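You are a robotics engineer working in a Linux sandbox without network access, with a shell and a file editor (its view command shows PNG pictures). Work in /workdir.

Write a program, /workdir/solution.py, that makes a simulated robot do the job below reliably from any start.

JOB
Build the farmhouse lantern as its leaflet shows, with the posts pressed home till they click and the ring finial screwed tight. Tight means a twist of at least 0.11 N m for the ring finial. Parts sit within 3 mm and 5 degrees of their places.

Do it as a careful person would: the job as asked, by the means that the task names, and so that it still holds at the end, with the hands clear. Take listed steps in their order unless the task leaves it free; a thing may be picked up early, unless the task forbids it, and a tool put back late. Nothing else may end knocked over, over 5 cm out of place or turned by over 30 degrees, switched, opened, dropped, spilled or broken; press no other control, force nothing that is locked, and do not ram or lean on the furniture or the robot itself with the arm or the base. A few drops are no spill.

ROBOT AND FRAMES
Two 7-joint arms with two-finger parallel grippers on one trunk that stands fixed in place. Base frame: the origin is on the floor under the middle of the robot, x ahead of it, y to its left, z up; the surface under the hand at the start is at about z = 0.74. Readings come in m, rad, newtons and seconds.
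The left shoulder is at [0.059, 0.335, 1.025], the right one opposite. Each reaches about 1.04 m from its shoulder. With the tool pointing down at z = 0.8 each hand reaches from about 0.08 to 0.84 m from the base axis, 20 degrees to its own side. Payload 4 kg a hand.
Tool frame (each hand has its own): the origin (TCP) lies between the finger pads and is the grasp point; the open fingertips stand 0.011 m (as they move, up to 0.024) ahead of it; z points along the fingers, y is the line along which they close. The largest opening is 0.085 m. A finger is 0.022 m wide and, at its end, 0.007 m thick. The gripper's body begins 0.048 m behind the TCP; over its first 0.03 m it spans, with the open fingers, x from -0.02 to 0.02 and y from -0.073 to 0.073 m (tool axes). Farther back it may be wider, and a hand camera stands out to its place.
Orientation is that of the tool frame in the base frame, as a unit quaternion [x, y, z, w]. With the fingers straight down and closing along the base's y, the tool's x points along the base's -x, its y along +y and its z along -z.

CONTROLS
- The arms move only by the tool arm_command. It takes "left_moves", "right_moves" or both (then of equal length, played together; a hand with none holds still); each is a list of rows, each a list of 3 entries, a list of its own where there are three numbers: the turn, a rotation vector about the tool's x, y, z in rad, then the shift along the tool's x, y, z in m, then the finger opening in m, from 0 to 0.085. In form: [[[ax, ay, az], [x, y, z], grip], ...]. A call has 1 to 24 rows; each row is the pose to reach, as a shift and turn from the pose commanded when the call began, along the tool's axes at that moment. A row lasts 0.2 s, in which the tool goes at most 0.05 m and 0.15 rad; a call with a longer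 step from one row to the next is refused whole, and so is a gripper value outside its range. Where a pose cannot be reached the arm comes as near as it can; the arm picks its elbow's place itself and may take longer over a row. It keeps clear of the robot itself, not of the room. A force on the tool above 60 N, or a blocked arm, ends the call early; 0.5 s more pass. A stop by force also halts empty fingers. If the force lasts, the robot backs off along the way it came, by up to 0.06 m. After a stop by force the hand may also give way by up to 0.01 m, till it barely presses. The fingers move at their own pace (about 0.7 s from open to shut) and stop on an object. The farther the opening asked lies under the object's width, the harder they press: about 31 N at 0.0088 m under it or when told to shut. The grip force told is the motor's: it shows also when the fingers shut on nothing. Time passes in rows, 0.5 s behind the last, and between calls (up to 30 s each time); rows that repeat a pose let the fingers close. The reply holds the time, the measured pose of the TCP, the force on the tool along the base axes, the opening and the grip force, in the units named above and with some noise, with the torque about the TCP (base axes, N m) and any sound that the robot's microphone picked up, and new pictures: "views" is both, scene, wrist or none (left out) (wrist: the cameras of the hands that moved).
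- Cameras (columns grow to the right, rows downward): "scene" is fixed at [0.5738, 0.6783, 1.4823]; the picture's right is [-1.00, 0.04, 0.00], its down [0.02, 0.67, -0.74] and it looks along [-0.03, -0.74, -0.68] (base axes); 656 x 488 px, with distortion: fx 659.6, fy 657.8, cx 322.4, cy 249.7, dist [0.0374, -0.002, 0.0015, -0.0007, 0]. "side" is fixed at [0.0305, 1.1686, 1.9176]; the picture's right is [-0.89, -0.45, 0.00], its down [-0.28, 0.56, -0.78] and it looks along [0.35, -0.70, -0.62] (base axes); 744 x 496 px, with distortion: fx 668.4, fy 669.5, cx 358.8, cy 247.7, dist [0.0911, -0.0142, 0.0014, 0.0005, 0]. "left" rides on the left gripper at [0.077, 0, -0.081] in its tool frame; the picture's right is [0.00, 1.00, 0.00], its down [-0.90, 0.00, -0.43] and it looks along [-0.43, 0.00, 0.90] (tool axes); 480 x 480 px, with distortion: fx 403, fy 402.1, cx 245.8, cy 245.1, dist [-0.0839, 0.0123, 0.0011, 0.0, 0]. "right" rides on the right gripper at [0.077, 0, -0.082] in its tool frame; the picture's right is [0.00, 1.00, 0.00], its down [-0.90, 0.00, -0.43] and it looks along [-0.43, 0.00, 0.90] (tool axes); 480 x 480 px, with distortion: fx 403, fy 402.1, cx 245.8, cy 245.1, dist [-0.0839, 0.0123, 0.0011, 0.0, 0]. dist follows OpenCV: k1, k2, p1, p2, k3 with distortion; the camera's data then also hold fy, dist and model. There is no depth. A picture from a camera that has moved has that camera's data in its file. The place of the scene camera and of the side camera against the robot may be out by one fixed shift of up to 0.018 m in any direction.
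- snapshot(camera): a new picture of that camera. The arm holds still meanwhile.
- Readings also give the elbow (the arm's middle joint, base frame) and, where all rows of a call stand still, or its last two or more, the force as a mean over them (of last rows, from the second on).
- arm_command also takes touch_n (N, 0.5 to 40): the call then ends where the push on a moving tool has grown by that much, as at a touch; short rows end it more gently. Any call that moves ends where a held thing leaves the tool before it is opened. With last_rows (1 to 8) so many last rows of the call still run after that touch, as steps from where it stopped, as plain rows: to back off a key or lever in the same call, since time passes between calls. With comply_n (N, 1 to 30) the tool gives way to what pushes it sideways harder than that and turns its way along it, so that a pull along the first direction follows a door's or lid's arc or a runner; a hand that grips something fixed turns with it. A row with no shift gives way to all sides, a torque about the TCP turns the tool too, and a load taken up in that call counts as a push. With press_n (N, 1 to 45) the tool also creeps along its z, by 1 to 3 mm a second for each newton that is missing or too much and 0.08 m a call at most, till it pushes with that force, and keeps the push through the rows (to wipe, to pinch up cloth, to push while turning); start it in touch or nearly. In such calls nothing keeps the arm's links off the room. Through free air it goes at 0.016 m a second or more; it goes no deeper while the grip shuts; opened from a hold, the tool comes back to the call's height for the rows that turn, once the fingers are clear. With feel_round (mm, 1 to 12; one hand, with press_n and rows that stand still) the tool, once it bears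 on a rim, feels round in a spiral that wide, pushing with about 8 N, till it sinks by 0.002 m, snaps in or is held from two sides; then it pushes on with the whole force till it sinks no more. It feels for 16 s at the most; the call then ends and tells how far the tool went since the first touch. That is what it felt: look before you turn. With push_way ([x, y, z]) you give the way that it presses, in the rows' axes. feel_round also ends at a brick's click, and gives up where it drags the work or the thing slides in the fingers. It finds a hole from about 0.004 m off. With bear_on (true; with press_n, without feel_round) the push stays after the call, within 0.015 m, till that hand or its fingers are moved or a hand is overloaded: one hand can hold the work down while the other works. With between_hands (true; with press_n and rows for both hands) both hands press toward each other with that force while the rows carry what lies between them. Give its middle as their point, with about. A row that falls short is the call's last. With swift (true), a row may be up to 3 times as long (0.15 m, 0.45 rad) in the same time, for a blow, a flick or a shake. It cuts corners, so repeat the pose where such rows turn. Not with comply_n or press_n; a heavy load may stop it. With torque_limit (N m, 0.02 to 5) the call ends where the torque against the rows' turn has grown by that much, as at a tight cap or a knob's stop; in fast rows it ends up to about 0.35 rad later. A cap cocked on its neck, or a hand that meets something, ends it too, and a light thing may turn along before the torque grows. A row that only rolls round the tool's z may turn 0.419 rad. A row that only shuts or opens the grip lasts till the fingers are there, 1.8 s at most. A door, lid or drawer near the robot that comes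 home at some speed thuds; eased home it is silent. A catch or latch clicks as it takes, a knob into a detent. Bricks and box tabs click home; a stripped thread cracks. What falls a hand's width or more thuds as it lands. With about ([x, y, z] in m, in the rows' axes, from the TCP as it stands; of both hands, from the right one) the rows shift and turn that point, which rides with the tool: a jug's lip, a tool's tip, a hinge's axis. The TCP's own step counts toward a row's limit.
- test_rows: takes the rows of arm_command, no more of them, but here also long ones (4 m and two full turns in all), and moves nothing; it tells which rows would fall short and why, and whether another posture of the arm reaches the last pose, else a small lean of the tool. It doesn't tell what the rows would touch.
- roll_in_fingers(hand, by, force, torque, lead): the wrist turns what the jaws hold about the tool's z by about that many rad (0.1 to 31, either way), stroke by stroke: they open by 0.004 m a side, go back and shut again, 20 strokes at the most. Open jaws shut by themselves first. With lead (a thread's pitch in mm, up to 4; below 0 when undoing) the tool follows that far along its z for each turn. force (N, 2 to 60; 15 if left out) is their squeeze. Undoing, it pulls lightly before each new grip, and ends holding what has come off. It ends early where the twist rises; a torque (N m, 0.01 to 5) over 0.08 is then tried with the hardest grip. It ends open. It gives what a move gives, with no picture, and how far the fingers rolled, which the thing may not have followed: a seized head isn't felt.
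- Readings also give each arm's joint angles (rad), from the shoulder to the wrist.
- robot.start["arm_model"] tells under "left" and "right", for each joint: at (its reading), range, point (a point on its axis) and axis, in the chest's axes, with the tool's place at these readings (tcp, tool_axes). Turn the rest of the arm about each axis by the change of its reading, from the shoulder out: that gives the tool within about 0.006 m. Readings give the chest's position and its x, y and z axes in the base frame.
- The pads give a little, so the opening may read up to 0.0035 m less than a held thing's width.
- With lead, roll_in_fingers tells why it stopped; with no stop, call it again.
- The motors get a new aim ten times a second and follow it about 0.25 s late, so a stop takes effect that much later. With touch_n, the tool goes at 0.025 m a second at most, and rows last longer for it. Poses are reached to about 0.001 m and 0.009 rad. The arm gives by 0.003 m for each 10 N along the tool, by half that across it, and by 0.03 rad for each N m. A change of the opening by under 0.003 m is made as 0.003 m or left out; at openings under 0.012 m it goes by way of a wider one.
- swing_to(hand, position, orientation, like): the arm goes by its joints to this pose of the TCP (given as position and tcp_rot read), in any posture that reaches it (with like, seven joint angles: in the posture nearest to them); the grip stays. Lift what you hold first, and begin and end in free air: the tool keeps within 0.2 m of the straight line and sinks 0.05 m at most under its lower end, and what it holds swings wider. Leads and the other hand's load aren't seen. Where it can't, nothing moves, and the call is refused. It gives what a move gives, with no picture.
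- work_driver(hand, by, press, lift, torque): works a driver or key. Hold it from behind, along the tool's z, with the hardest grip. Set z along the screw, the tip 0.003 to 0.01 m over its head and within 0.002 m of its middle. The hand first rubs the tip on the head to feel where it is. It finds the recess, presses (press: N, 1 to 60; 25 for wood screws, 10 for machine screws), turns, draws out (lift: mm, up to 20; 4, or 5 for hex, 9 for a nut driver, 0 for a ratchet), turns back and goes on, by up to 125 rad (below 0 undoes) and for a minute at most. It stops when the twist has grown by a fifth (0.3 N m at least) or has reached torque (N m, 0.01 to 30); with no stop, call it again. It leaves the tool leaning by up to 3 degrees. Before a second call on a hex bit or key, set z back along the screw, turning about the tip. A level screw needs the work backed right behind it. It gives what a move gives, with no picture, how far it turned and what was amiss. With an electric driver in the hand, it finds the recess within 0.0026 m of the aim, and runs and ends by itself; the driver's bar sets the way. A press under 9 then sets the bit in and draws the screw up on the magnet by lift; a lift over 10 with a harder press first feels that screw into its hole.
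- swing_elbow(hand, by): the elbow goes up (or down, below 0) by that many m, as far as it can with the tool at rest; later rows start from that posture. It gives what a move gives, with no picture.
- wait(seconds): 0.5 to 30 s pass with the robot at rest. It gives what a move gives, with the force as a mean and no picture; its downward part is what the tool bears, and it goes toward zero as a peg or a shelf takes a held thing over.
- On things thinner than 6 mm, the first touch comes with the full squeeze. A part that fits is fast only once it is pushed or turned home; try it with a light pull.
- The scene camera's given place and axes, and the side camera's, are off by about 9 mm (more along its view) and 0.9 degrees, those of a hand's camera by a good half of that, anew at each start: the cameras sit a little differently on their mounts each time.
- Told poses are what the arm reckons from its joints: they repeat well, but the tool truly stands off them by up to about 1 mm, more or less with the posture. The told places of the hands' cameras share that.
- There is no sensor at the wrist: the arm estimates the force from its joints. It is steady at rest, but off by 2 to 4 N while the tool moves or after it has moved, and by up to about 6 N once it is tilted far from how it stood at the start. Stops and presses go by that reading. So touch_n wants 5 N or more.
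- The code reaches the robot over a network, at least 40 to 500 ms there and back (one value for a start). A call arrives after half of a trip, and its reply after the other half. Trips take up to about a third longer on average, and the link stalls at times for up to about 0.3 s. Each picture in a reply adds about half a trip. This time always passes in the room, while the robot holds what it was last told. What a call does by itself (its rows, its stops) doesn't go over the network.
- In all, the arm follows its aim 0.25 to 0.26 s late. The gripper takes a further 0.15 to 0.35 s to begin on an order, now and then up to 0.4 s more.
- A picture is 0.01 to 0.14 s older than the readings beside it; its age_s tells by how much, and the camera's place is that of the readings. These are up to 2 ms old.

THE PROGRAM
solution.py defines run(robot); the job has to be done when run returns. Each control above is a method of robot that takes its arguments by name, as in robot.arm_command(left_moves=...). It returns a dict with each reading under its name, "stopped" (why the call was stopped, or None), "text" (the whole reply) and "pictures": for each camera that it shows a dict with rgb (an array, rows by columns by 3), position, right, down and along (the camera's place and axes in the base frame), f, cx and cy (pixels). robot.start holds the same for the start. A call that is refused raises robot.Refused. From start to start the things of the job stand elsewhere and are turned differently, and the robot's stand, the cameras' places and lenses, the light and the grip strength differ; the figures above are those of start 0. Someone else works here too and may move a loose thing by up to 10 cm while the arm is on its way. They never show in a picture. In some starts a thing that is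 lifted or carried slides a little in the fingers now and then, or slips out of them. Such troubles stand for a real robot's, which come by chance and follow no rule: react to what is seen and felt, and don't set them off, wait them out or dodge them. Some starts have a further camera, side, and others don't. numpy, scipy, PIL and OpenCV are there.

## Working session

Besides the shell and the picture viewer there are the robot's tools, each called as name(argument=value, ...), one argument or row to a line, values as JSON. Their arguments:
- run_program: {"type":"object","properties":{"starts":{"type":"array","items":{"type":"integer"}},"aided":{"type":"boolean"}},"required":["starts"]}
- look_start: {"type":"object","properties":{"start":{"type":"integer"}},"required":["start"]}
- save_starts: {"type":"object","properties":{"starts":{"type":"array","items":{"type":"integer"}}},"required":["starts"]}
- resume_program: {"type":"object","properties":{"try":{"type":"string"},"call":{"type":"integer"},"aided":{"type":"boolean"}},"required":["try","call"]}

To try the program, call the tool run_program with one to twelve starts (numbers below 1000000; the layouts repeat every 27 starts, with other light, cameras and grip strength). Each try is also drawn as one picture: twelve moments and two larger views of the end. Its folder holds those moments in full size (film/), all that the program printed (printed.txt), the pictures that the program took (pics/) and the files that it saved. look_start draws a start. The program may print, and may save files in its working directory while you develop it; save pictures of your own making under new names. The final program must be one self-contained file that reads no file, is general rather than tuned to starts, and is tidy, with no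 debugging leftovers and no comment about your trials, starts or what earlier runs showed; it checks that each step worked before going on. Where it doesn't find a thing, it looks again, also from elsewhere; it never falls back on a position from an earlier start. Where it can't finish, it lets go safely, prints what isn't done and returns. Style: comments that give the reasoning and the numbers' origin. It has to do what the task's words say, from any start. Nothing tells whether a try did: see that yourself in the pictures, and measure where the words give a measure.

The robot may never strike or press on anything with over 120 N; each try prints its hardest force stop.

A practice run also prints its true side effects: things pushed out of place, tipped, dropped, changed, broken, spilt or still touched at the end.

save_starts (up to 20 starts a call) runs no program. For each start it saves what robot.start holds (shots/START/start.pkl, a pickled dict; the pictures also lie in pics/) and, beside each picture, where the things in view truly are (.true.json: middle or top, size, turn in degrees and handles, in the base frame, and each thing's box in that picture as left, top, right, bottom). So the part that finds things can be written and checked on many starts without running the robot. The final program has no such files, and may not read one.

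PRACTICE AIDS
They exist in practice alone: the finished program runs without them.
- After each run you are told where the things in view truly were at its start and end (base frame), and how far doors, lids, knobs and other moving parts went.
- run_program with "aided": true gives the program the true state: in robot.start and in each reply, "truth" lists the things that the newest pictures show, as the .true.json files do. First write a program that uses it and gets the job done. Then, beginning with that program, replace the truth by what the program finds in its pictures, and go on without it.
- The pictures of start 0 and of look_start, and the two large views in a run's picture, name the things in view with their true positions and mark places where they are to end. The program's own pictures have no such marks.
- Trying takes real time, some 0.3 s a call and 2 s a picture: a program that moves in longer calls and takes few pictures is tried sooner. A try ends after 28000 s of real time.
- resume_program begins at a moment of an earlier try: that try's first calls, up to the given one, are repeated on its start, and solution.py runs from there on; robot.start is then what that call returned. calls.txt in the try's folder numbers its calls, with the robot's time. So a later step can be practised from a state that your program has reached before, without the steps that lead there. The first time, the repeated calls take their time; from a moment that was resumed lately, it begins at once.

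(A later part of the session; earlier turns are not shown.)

```bash
cd /workdir; for s in 124 109; do n=$(grep -n "done: disc" runs/022_start$s/log.txt | cut -d: -f1); tail -n +$n runs/022_start$s/log.txt | sed 's/     //' | grep -v refine | cut -c1-190 | head -42; echo; done
```

```text
[758 1571s] done: disc
[762 1582s] approach left take lean 0 cam -93 at [0.54 0.23 0.79] | leave lean 0 cam -61 at [0.66 0.03 1.03]
[762 1582s] viewpoint right lean 95 cam -140 at [ 0.58 -0.03  1.  ] 1.5s
[771 1598s] take width 6.9 in hand [ 0.    0.01  0.   -0.01  0.    1.12]
[775 1604s] gauge_held ring finial agree 0.72 lantern 0.91 slid [-1.17  0.31 -0.45 -0.34 -0.34 -0.1 ] base [-0.06 -0.01  0.2  -0.33] 2.7s
[775 1604s] align feet [-0.02 -0.66 31.51] turn [-1.37  4.28  0.  ] vs truth [ 0.4  0.6 -1. ] tilt 4.5/5
[781 1612s] gauge_held ring finial agree 0.66 lantern 0.87 slid [-0.08 -0.6   0.15  0.19 -0.04  0.53] base [-0.09 -0.24  0.26  0.7 ] 2.6s
[781 1612s] align feet [-0.48  0.19  5.3 ] turn [-1.    0.66  0.  ] vs truth [-0.3  0.2 -0.5] tilt 1.2/2
[784 1619s] arm_command left stopped in row 3 (left hand): the force on the too  F [-0.7, -0.7, 0.9]
[784 1619s] sink feet [-0.98  0.38  0.68] turn [-0.12  0.51  0.  ]
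[788 1623s] gauge_free ring finial True agree 0.83 lantern 0.86 base [ 0.03 -0.1  -0.01 -0.59] error [-0.23 -0.62 -0.    0.42 -0.19  0.44] to go 6.54 yaw 119 vs truth [-0.2  0.1 -0.9] tilt 0
[789 1625s] approach left take lean 2 cam -61 at [0.66 0.03 1.03] | leave lean 0 cam -61 at [0.66 0.03 1.03]
[789 1625s] viewpoint right lean 95 cam -120 at [ 0.57 -0.11  1.02] 0.7s
[793 1639s] roll -180  -> False at -142 z 1027.9 F [-0.8 -1.  -2.2] M [ 0.32 -0.34 -0.01] open 60.1
[795 1639s] gauge_free ring finial True agree 0.71 lantern 0.91 base [0.11 1.08 0.18 0.93] error [ 0.03  0.62  0.   -0.12 -0.07  0.8 ] to go 6.90 yaw 119 vs truth [0.9 0.1 0.4] tilt 0.6/0
[798 1644s] press 7 at [ 657.2   34.2 1028.6] F [ 1.9 -2.3  6.4] M [0.18 0.21 0.18]
[799 1650s] roll 120 {'press_n': 7, 'torque_limit': 0.3} -> False at -24 z 1027.7 F [ 0.7 -0.2  5.9] M [0.08 0.3  0.18] open 6.9
[800 1655s] roll 120 {'press_n': 7, 'torque_limit': 0.3} -> False at 94 z 1028.3 F [ 0.5 -3.1  7.3] M [0.41 0.33 0.12] open 6.9
[801 1657s] roll 6 {'press_n': 7, 'torque_limit': 0.3} -> False at 100 z 1028.4 F [ 0.1 -2.6  7.1] M [0.31 0.3  0.08] open 6.9
[802 1658s] press 7 at [ 656.    35.4 1028.4] F [ 0.3 -2.4  7.2] M [0.33 0.32 0.09]
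[804 1665s] roll -180  -> False at -76 z 1023.5 F [ 0.9 -1.4 -0.4] M [ 0.14 -0.11  0.05] open 60.1
[806 1665s] gauge_free ring finial True agree 0.70 lantern 0.90 base [ 0.08 -0.22 -0.58 -0.77] error [-0.11  0.17 -0.   -0.15 -0.03  0.53] to go 6.63 yaw -127 vs truth [-0.1 -1.2 -0.7] tilt 
[809 1671s] press 7 at [ 656.    35.1 1027.7] F [ 1.5 -2.   7.7] M [0.48 0.14 0.05]
[810 1677s] roll 120 {'press_n': 7, 'torque_limit': 0.3} -> False at 42 z 1027.0 F [ 1.  -1.3  6.5] M [-0.06  0.15  0.1 ] open 6.9
[811 1680s] roll 58 {'press_n': 7, 'torque_limit': 0.3} -> False at 99 z 1027.4 F [ 0.9 -3.1  9.3] M [0.34 0.43 0.13] open 6.9
[812 1682s] press 7 at [ 655.5   35.5 1027.4] F [ 0.4 -2.8  7.9] M [0.34 0.39 0.13]
[814 1688s] roll -180  -> False at -78 z 1023.0 F [ 0.9 -1.4 -0.6] M [ 0.11 -0.03  0.17] open 60.1
[816 1688s] gauge_free ring finial True agree 0.69 lantern 0.90 base [ 0.02 -0.09  0.41 -0.74] error [ 0.12 -0.39 -0.    0.16  0.02  0.  ] to go 6.03 yaw 55 vs truth [ 0.6 -0.5 -1. ] tilt 0.
[819 1694s] press 7 at [ 655.7   35.3 1027.7] F [ 3.1 -3.4  6.7] M [0.58 0.38 0.07]
[820 1700s] roll 120 {'press_n': 7, 'torque_limit': 0.3} -> False at 39 z 1026.4 F [ 0.2 -0.3  7.6] M [0.11 0.13 0.28] open 6.9
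[821 1702s] press 7 at [ 656.5   35.7 1026.4] F [ 1.6 -1.7  7.3] M [0.14 0.18 0.27]
[823 1708s] roll -180  -> False at -138 z 1022.1 F [ 0.4 -1.6 -0.4] M [ 0.21 -0.02 -0.02] open 60.3
[825 1708s] gauge_free ring finial True agree 0.69 lantern 0.89 base [ 0.11 -0.29 -0.53  0.52] error [-0.02 -0.52 -0.    0.14  0.12  0.  ] to go 5.34 yaw -64 vs truth [ 0.4 -0.5 -1.2] tilt 0
[828 1714s] press 7 at [ 656.5   35.4 1026.2] F [ 1.7 -2.6  6.3] M [0.16 0.36 0.01]
[829 1721s] roll 120 {'press_n': 7, 'torque_limit': 0.3} -> False at -21 z 1025.8 F [ 2.  -2.2  8. ] M [0.28 0.08 0.24] open 6.9
[830 1723s] press 7 at [ 656.    35.7 1025.7] F [ 2.  -2.6  8.2] M [0.33 0.06 0.23]
[833 1725s] gauge_free ring finial True agree 0.70 lantern 0.90 base [-0.02 -1.07  0.51 -0.01] error [ 0.04  0.37  0.   -0.05 -0.07 -0.  ] to go 5.20 yaw 175 vs truth [-0.7  0.  -0.3] tilt 0
[836 1732s] roll 120  -> False at 98 z 1022.3 F [ 0.  -0.8  2.5] M [-0.06 -0.1   0.03] open 16.4
[838 1738s] roll -180  -> False at -79 z 1021.2 F [-1.2 -1.5 -1.2] M [ 0.16 -0.16  0.23] open 60.1
[840 1738s] gauge_free ring finial True agree 0.53 lantern 0.90 base [-0.11  0.94  0.08 -0.63] error [-0.84 -0.73 -0.    0.19 -0.05  0.  ] to go 5.06 yaw 63 vs truth [-0.1  0.1 -1.1] tilt 1.
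[843 1746s] roll 187  -> False at 97 z 1024.6 F [0.7 1.7 2.2] M [-0.1  -0.25  0.25] open 12.0
[845 1752s] roll -180  -> False at -80 z 1023.2 F [0.9 0.  0.6] M [ 0.26 -0.11  0.08] open 60.3

[487 833s] done: disc
[491 846s] approach right take lean 16 cam 128 at [ 0.5  -0.13  0.77] | leave lean 99 cam -150 at [ 0.64 -0.03  1.02]
[491 846s] viewpoint left lean 55 cam -80 at [0.64 0.1  1.12] 1.1s
[500 866s] take width 42.9 in hand [0.   0.07 0.   0.25 0.   1.87]
[514 884s] swing_to right False posture off [-0.31  0.06 -0.42 -0.01  0.08  0.03  0.31] pose [ 0.29  0.04  0.05 -0.04 -0.1   0.16]
[516 884s] gauge_held ring finial agree 0.76 lantern 0.92 slid [-0.82  1.23  1.41 -0.24 -0.29 -0.7 ] base [-0.15  1.69  0.11  0.1 ] 2.2s
[516 884s] align feet [-0.6   1.69 32.58] turn [ 1.37  1.55 -0.  ] vs truth [ 1.2  0.5 -1.1] tilt 2.1/3
[522 891s] gauge_held ring finial agree 0.79 lantern 0.88 slid [-0.69  0.36  0.96  0.12 -0.27 -0.3 ] base [-0.05 -0.08  0.02  0.41] 2.3s
[522 891s] align feet [-0.74  0.72  5.62] turn [0.52 1.18 0.  ] vs truth [ 1.2  0.  -0.6] tilt 1.3/2
[525 897s] sink feet [0.15 0.94 0.52] turn [ 0.57 -0.01 -0.  ]
[529 901s] gauge_free ring finial True agree 0.87 lantern 0.88 base [ 0.    0.08  1.07 -0.41] error [ 0.09  0.02 -0.    0.07 -0.04  0.8 ] to go 6.90 yaw -62 vs truth [ 1.2  1.5 -0.8] tilt 0.
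[533 916s] approach right take lean 4 cam -62 at [ 0.66 -0.01  1.03] | leave lean 0 cam -62 at [ 0.66 -0.01  1.03]
[533 916s] viewpoint left lean 95 cam 180 at [ 0.49 -0.02  1.02] 0.9s
[539 937s] roll -180  -> False at -87 z 1026.1 F [-3.2  0.4  0.2] M [-0.04 -0.67  0.1 ] open 60.8
[541 937s] gauge_free ring finial True agree 0.71 lantern 0.86 base [ 0.11 -0.88 -1.91 -0.9 ] error [-0.07  0.05  0.    0.02  0.01  0.86] to go 6.96 yaw -62 vs truth [ 0.3 -0.4 -1.6] tilt 0.
[544 942s] press 7 at [ 658.   -17.6 1029.8] F [-2.5  0.5  7. ] M [-0.21  0.01  0.08]
[545 948s] roll 120 {'press_n': 7, 'torque_limit': 0.3} -> False at 31 z 1027.4 F [-4.6 -1.6  7.6] M [-0.1  -0.47  0.18] open 7.0
[546 951s] roll 69 {'press_n': 7, 'torque_limit': 0.3} -> False at 98 z 1029.1 F [-2.5 -0.5  6.9] M [-0.32  0.06  0.15] open 7.0
[547 953s] press 7 at [ 658.3  -18.4 1029.1] F [-2.5 -0.5  7.1] M [-0.36  0.06  0.17]
[549 959s] roll -180  -> False at -79 z 1025.4 F [-2.1  1.2  1.1] M [-0.08 -0.39  0.08] open 59.7
[551 959s] gauge_free ring finial True agree 0.69 lantern 0.86 base [-0.28 -0.2  -0.49  1.65] error [ 0.02  0.06  0.    0.1  -0.17  0.59] to go 6.69 yaw 110 vs truth [ 0.6  0.1 -0.3] tilt 0.
[554 964s] press 7 at [ 655.8  -18.5 1028.8] F [-2.   1.5  7. ] M [-0.3  -0.09 -0.01]
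[555 974s] roll 120 {'press_n': 7, 'torque_limit': 0.3} -> False at 39 z 1026.7 F [-2.  -1.5  6.4] M [-0.27 -0.56  0.06] open 7.0
[556 977s] roll 61 {'press_n': 7, 'torque_limit': 0.3} -> False at 99 z 1028.0 F [-2.1  0.9  6.2] M [-0.46 -0.31  0.21] open 7.0
[557 979s] press 7 at [ 656.1  -19.4 1027.8] F [-2.1  1.   7.4] M [-0.49 -0.23  0.21]
[559 985s] roll -180  -> False at -79 z 1021.0 F [-2.1 -0.8  0.1] M [ 0.27 -0.52  0.06] open 60.5
[561 985s] gauge_free ring finial True agree 0.70 lantern 0.87 base [-0.16 -0.47  0.41 -0.72] error [-0.08  0.29 -0.   -0.07  0.02  0.  ] to go 6.09 yaw -72 vs truth [ 0.   0.3 -0.6] tilt 0.
[564 990s] press 7 at [ 656.7  -18.6 1028.4] F [-2.6  0.3  6.4] M [-0.04 -0.05 -0.11]
[565 996s] arm_command right stopped in row 12 (right hand): the torque grew by  F [-1.1, -0.4, 1.0]
[565 996s] roll 120 {'press_n': 7, 'torque_limit': 0.3} -> True at -24 z 1026.8 F [-1.1 -0.4  1. ] M [ 0.2  -0.29  0.19] open 6.6
[566 997s] press 7 at [ 657.3  -18.7 1026.8] F [0.3 0.1 6.8] M [ 0.16 -0.16  0.21]
[569 999s] gauge_free ring finial True agree 0.71 lantern 0.87 base [-0.14 -0.07 -0.16 -0.17] error [-0.02 -0.74 -0.    0.1   0.11 -0.  ] to go 5.50 yaw -127 vs truth [ 0.   0.3 -1.4] tilt 0
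[571 1003s] ring finial: the fingers didn't shut on the ring
[581 1037s] follow_lantern True vs truth [ 1.1 -0.3 -1. ] tilt 0.0/0 16.2s
[583 1060s] approach right take lean 4 cam 53 at [ 0.66 -0.02  1.03] | leave lean 1 cam 53 at [ 0.66 -0.02  1.03]
[583 1060s] viewpoint left lean 95 cam 120 at [0.57 0.13 1.02] 1.0s
[589 1076s] gauge_free ring finial True agree 0.66 lantern 0.90 base [ 0.23 -0.4   0.05  0.25] error [-0.06  0.03 -0.   -0.06  0.05 -0.  ] to go 5.80 yaw -128 vs truth [-0.3 -0.5 -0.9] tilt 
[592 1082s] press 7 at [ 658.6  -18.2 1026.6] F [-0.7  0.7  7.5] M [ 0.32 -0.07 -0.09]
[593 1084s] arm_command right stopped in row 3 (right hand): the torque grew by   F [-1.7, 0.9, 0.7]
[593 1084s] roll 120 {'press_n': 7, 'torque_limit': 0.3} -> True at -13 z 1026.2 F [-1.7  0.9  0.7] M [ 0.17 -0.5   0.06] open 6.6
[594 1085s] press 7 at [ 658.8  -18.7 1026.1] F [-1.1  0.6  6.6] M [ 0.14 -0.39  0.07]
[597 1087s] gauge_free ring finial True agree 0.68 lantern 0.89 base [ 0.01 -0.37 -0.04 -0.38] error [-0.09  0.33 -0.   -0.05 -0.02  0.  ] to go 5.77 yaw -140 vs truth [-0.  -0.6 -1.3] tilt 
```

```bash
cd /workdir; cat dev/s8.py dev/snap.py dev/s6.py; grep -n "^def \|^class " src/a_geom.py src/b_view.py src/e_find.py
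```

```text
exec(open('/workdir/dev/snap.py').read())
def held_views(W,s):
    n=s['n'];L=W.L
    if L[n][0]=='snapshot' and L[n-1][0]=='snapshot' and not s.get('old'): return [view_at(W,n-1),view_at(W,n)],n
    if n+2<len(L) and L[n+2][0]=='snapshot': return [view_at(W,n+1),view_at(W,n+2)],n+2
    return None,n
if __name__=='__main__':
  kinds=sys.argv[1].split(',')
  for run in sys.argv[2:]:
    for s in snaps(run,'held'):
        if s['parts'][s['part']][0] not in kinds: continue
        s['old']=run<'022'
        W=restore(run,s);part=W.part;views,n=held_views(W,s)
        if not views: continue
        tool=views[0].chain[0];tr=truth_at(W,n)
        def g(local,reach):
            G=Gauge(W.scene,W.seat,part,(tool,local));S=G.sights(views);own=S.pop(part);rest=sum(S.values(),[])
            if reach<4: fit(rest,(7,5,3))
            fit(rest+own,np.geomspace(reach,1.5,7));G.agreement=agreement(own);return G
        G=[g(part.local,2.5),g(part.local,7)];G+=[max([g(c,4) for c in slid_grips(views,part,part.local,5)],key=lambda x:x.agreement)]
        def err(x):
            c=apply(tool@x.grip,part.kind.shape.middle);L=[t for t in tr if t['name']==TRUE[part.kind.name]]
            return min([norm(c-t['centre'])*1000 for t in L] or [np.nan])
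        print(run[:3],run[-3:],n,part.kind.name[-6:],' | '.join(f"{x.agreement:.2f} d{norm(apply(x.grip,part.kind.shape.corners)-apply(part.local,part.kind.shape.corners)).max()*1000:.1f} e{err(x):.1f}" for x in G),flush=True)
exec(open('/workdir/dev/h.py').read())
sys.path.insert(0,'/workdir/dev')
import rl,functools
KINDS={k.name:k for k in (BASE,HOLDER,WREATH,CANDLE,POST,PANEL,FRAME,ROOF,DISC,FINIAL)}
class Done(BaseException): pass
@functools.lru_cache(1)
def tape(run): return rl.load(run)
def snaps(run,tag=None): return [s for s in pickle.load(open(f'/workdir/runs/{run}/snaps.pkl','rb')) if tag in(None,s['tag'])]
def restore(run,s):
    L=tape(run);W=Builder(Still(L[0][2]));sc=W.scene
    W.line.readings=next(r for _,_,r in L[s['n']::-1] if isinstance(r,dict) and 'left_position' in r)
    for h,m,o in zip(W.hands,s['mounts'],s['orders']): h.mount,h.order=m,o;h.note_aim(None)
    sc.board,sc.wary=s['board'],s['wary'];sc.parts=[Part(KINDS[k],T.copy()) for k,_,T,_ in s['parts']];sc.base=sc.parts[s['base']]
    for p,(_,host,_,w) in zip(sc.parts,s['parts']):
        p.width=w;p.host=host and {'base':sc.base,'left':W.left,'right':W.right}[host]
        if p.host in W.hands: p.host.load=p
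    for p in sc.fitted():
        under={ROOF:FRAME,DISC:ROOF,FINIAL:ROOF,WREATH:HOLDER,CANDLE:HOLDER}.get(p.kind);p.anchor=sc.fitted(under)[0] if under else sc.base
    sc.stands=[Body(STANDS[KINDS[k]],T) for k,T in s['stands']]
    W.seat=s['seat'] and Seat(KINDS[s['seat'][0]],sc.parts[s['seat'][1]],s['seat'][2])
    W.part=None if s['part'] is None else sc.parts[s['part']];W.L=L
    return W
def view_at(W,i):
    keep=W.line.readings;r=W.L[i][2];W.line.readings=next(r for _,_,r in W.L[i::-1] if isinstance(r,dict) and 'left_position' in r)
    (c,p),=r['pictures'].items();v=(W.left if c=='left' else W.right).view(p);W.line.readings=keep;return v
def truth_at(W,i):
    t=W.L[i][2].get('truth',[]);return t['things'] if isinstance(t,dict) else t
exec(open('/workdir/dev/snap.py').read())
run='022_start120'
for s in [snaps(run,'aside')[0],snaps(run,'aside')[-1]]:
    W=restore(run,s);sc=W.scene;p=W.part
    print(s['n'],p.T[:3,3],'axis',p.T[:3,2],sc.wary)
    for h in W.hands:
        site=Site(h,FINIAL,FINIAL.lifts,p.T,20*MM,sc.obstacles(p))
        for g,gr in enumerate(FINIAL.lifts):
            for k in range(2):
                tool=site.tools[g,k]
                if tool[2,2]>-0.5: continue
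                st=site.strains[g,k]
                j=site.joints[g,k]
                print(h.name,g,k,_desc(tool),'strain %.1f'%st,'gap shut %.1f open %.1f'%(Space(h,site.without,gr.width).gap(tool,j)*1e3,Space(h,site.within,gr.width+7*MM).gap(tool,j)*1e3) if np.isfinite(st) else '', np.isfinite(st) and bool(site.appraise(g,k)))
src/a_geom.py:16:class Mishap(Exception):
src/a_geom.py:20:class NoWay(Mishap):
src/a_geom.py:28:def norm(v):
src/a_geom.py:32:def unit(v):
src/a_geom.py:37:def pose(axes=None, place=(0, 0, 0)):
src/a_geom.py:45:def shift(*by):
src/a_geom.py:49:def turn(rotation_vector):
src/a_geom.py:53:def turn_about(point, rotation_vector):
src/a_geom.py:57:def inv(T):
src/a_geom.py:61:def apply(T, points):
src/a_geom.py:65:def rotvec(T):
src/a_geom.py:69:def to_six(T):
src/a_geom.py:73:def from_six(v):
src/a_geom.py:77:def apart(A, B):
src/a_geom.py:82:def between(A, B, share):
src/a_geom.py:86:def angle_between(a, b):
src/a_geom.py:90:def swing(a, b):
src/a_geom.py:98:def wrap(angle, period=2 * np.pi):
src/a_geom.py:102:def heading(v):
src/a_geom.py:106:def level(angle):
src/a_geom.py:111:def upright(place, yaw=0.0):
src/a_geom.py:115:def raised(T, by):
src/a_geom.py:119:def backed(T, by):
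src/a_geom.py:124:def tilt_of(T):
src/a_geom.py:128:def yaw_of(T):
src/a_geom.py:136:def rectangle(half_x, half_y, z, x=0.0, y=0.0):
src/a_geom.py:140:def circle(radius, z, x=0.0, y=0.0, count=None):
src/a_geom.py:146:def box(half_x, half_y, low, high, x=0.0, y=0.0):
src/a_geom.py:150:class Solid:
src/a_geom.py:192:class Shape:
src/a_geom.py:262:class Body:
src/a_geom.py:269:class Room:
src/b_view.py:7:class Unknown:
src/b_view.py:15:class Inverse:
src/b_view.py:26:def product(chain):
src/b_view.py:33:def backwards(chain):
src/b_view.py:37:def slopes(chain, points, gains, unknowns):
src/b_view.py:51:def sample(image, pixels):
src/b_view.py:59:class View:
src/b_view.py:120:class Sight:
src/b_view.py:195:def agreement(sights, within=1.2):
src/b_view.py:201:def unknowns_of(sights):
src/b_view.py:206:def fit(sights, reaches=(8, 6, 4, 3, 2, 2, 1.5)):
src/b_view.py:233:def doubt(sights, chain, points):
src/e_find.py:7:def ramp(x, zero, one):
src/e_find.py:11:def colours(image):
src/e_find.py:31:def silhouette(view, solids, T, size, corner=(0, 0), scale=1.0):
src/e_find.py:45:def grown(mask, by):
src/e_find.py:49:class Scan:
src/e_find.py:113:def verdict(scans, shape, T):
```

```bash
cd /workdir; sed -n 128,243p src/b_view.py; cat dev/lay.py
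```

```text
        self.grain = max(1.0, shape.leaves * view.focal[0] / max(product(chain)[2, 3], 0.05))   # pixels that count as one
        self.choose()

    @cached_property
    def image(self):
        if not self.shape.leaves:
            return self.view.image
        return cv2.GaussianBlur(40 * (1 - self.view.colours["green"]), (0, 0), 0.4 * self.grain)[..., None]

    def choose(self):
        """Keep the edge samples that can be seen from the camera."""
        M = product(self.chain)
        eye = inv(M)[:3, 3]
        s = self.shape.samples
        towards = unit(eye - s[:, :3])
        first, second = (s[:, 6:9] * towards).sum(1), (s[:, 9:12] * towards).sum(1)
        # A crease beside a face that is seen nearly edge-on merges with that face's far edge.
        keep = ((first > 0) != (second > 0)) | ((s[:, 12] > 0) & (np.minimum(first, second) > 0.08))
        s = s[keep & (np.abs((s[:, 3:6] * towards).sum(1)) < 0.998)]
        s = s[self.view.inside(self.view.pixels(apply(M, s[:, :3])))]
        if len(s):
            for solid in self.shape.solids:
                s = s[~solid.hides(eye, s[:, :3], -0.25 * MM)]
            s = s[~self.view.hidden(apply(self.view.T @ M, s[:, :3]), self.others)]
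        self.samples = s

    def lay_out(self):
        """Pixels of the samples, their outward normals in the picture, and how many pixels a
        sample moves along that normal for a step in the camera's frame."""
        M, s = product(self.chain), self.samples
        points = apply(M, s[:, :3])
        self.at = self.view.pixels(points)
        slope = np.stack([self.view.pixels(points + 1e-5 * axis) - self.at for axis in np.eye(3)], -1) / 1e-5
        along = np.einsum("nij,nj->ni", slope, s[:, 3:6] @ M[:3, :3].T)
        normal = unit(along[:, ::-1] * [1, -1])
        gain = np.einsum("ni,nij->nj", normal, slope)
        sign = np.where((gain * ((s[:, 6:9] + s[:, 9:12]) @ M[:3, :3].T)).sum(1) < 0, -1.0, 1.0)[:, None]
        self.normal, self.gain = normal * sign * self.grain, gain * sign / self.grain
        # Samples closer than two pixels tell the same thing, so they share one vote.
        self.vote = np.minimum(norm(along) * self.shape.SPACING * MM / (2 * self.grain), 1.0)

    def measure(self, reach):
        """For each sample, how far along its normal the picture's edge lies, and how clear that is."""
        self.lay_out()
        steps = np.arange(-reach - 1.5, reach + 1.6, 0.5)
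        line = self.at[:, None] + steps[:, None] * self.normal[:, None]
        beside = (self.normal[:, ::-1] * [1, -1])[:, None]
        profile = sum(sample(self.image, line + k * beside) for k in (-1, 0, 1)) / 3
        change = profile[:, 2:] - profile[:, :-2]
        strength = np.sqrt((change ** 2).mean(-1))
        strength[(self.samples[:, 13:] > 0) & (change.sum(-1) < 0)] = 0
        before, here, after = strength[:, :-2], strength[:, 1:-1], strength[:, 2:]
        peak = (here >= before) & (here > after) & (here > self.FAINT)
        offset = steps[2:-2] + 0.25 * (before - after) / np.minimum(before - 2 * here + after, -1e-6) * peak
        merit = peak * np.sqrt(here) * np.exp(-0.5 * (offset / (0.7 * reach)) ** 2)
        best = np.arange(len(merit)), merit.argmax(1)
        self.offset = offset[best]
        self.clear = np.where(merit[best] > 0, np.clip(here[best] / 12, 0, 1), 0.0)

    def matched(self, within):
        """The votes of the samples that lie on an edge, and the votes of all that should show."""
        if not len(self.samples):
            return 0.0, 0.0
        self.measure(within + 1)
        return float(self.vote @ ((np.abs(self.offset) < within) & (self.clear > 0.25))), float(self.vote.sum())


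def agreement(sights, within=1.2):
    """The share of the expected edges that the pictures show; a mere glimpse counts for little."""
    hits, total = np.sum([(0.0, 0.0)] + [sight.matched(within) for sight in sights], 0)
    return hits / (total + 8)


def unknowns_of(sights):
    links = [link.of if isinstance(link, Inverse) else link for sight in sights for link in sight.chain]
    return list({id(link): link for link in links if isinstance(link, Unknown)}.values())


def fit(sights, reaches=(8, 6, 4, 3, 2, 2, 1.5)):
    """Move the unknown poses till the shapes' edges lie on the pictures' edges: robust least
    squares, with the search narrowing from round to round. One edge is found to about 0.15 px,
    but its samples all err alike; counting 1 px for each keeps the priors at their due weight."""
    unknowns = unknowns_of(sights)
    prior = np.concatenate([u.sigma for u in unknowns]) ** -2
    for number, reach in enumerate(reaches):
        if number in (2, 5):
            for sight in sights:
                sight.choose()
        seen = [sight for sight in sights if len(sight.samples)]
        if not seen:
            return
        for sight in seen:
            sight.measure(reach)
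        J = np.vstack([slopes(sight.chain, sight.samples[:, :3], sight.gain, unknowns) for sight in seen])
        offsets = np.concatenate([sight.offset for sight in seen])
        weights = np.concatenate([sight.clear * sight.vote for sight in seen])
        away = np.concatenate([to_six(inv(u.prior) @ u.T) for u in unknowns])
        step = np.zeros(len(prior))
        for scale in (0.8, 0.5, 0.3, 0.25):
            robust = weights / (1 + ((offsets - J @ step) / (scale * reach)) ** 2) ** 2
            step = np.linalg.solve(J.T @ (J * robust[:, None]) + np.diag(prior), J.T @ (robust * offsets) - prior * away)
        for k, u in enumerate(unknowns):
            u.T = u.T @ from_six(step[6 * k:6 * k + 6])


def doubt(sights, chain, points):
    """How well these sights can tell points at the end of chain (worst sigma; z counts by half)."""
    unknowns = unknowns_of(sights)
    H = np.diag(np.concatenate([u.sigma for u in unknowns]) ** -2)
    for sight in sights:
        if len(sight.samples):
            sight.lay_out()
            J = slopes(sight.chain, sight.samples[:, :3], sight.gain, unknowns)
            H += J.T @ (J * sight.vote[:, None])
    J = slopes(chain, np.repeat(points, 3, 0), np.tile([X, Y, Z / 2], (len(points), 1)), unknowns)
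    return float(np.sqrt(np.diag(J @ np.linalg.solve(H, J.T)).max()))
exec(open('/workdir/dev/h.py').read())
LAY=pickle.load(open('/workdir/dev/layouts.pkl','rb'))
KINDS={k.name:k for k in (BASE,HOLDER,WREATH,CANDLE,POST,PANEL,FRAME,ROOF,DISC,FINIAL)}
def world(k):
    """A scene from the true places (tilts other than the finial's are left out)."""
    L=LAY[k];sc=Scene(0.74);sc.wary=False
    B=np.array(L['roof disc'][0]['centre'])+[0.105,-0.118,0];sc.board=shift(B[0]+0.02,B[1],0.749)
    sc.base=Part(BASE,shift(B[0],B[1],0.773));sc.parts.append(sc.base)
    for kind,n in KIT:
        for i in range(n):
            t=L[TRUE[kind.name]][min(i,len(L[TRUE[kind.name]])-1)]
            if kind is POST: T=shift(B[0]-0.085+0.065*i,B[1]+0.19,0.765)
            elif kind is PANEL: T=shift(B[0]-0.085+0.065*i,B[1]+0.32,0.749)
            else:
                rest=kind.rests[1] if t['tilt']>60 else np.eye(4)
                T=upright(t['centre'],t['yaw']*DEG)@rest@shift(-kind.shape.middle)
                if t['tilt']>60 or t['tilt']<1: T=sc.resting(kind,T)
            sc.parts.append(Part(kind,T))
            if kind in STANDS: sc.stands.append(Body(STANDS[kind],T))
    return sc
def desc(T):
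    return f"lean {angle_between(T[:3,2],-Z)/DEG:.0f} camyaw {heading(T[:3,0])/DEG:.0f}"
START=pickle.load(open('/workdir/shots/0/start.pkl','rb'))
```

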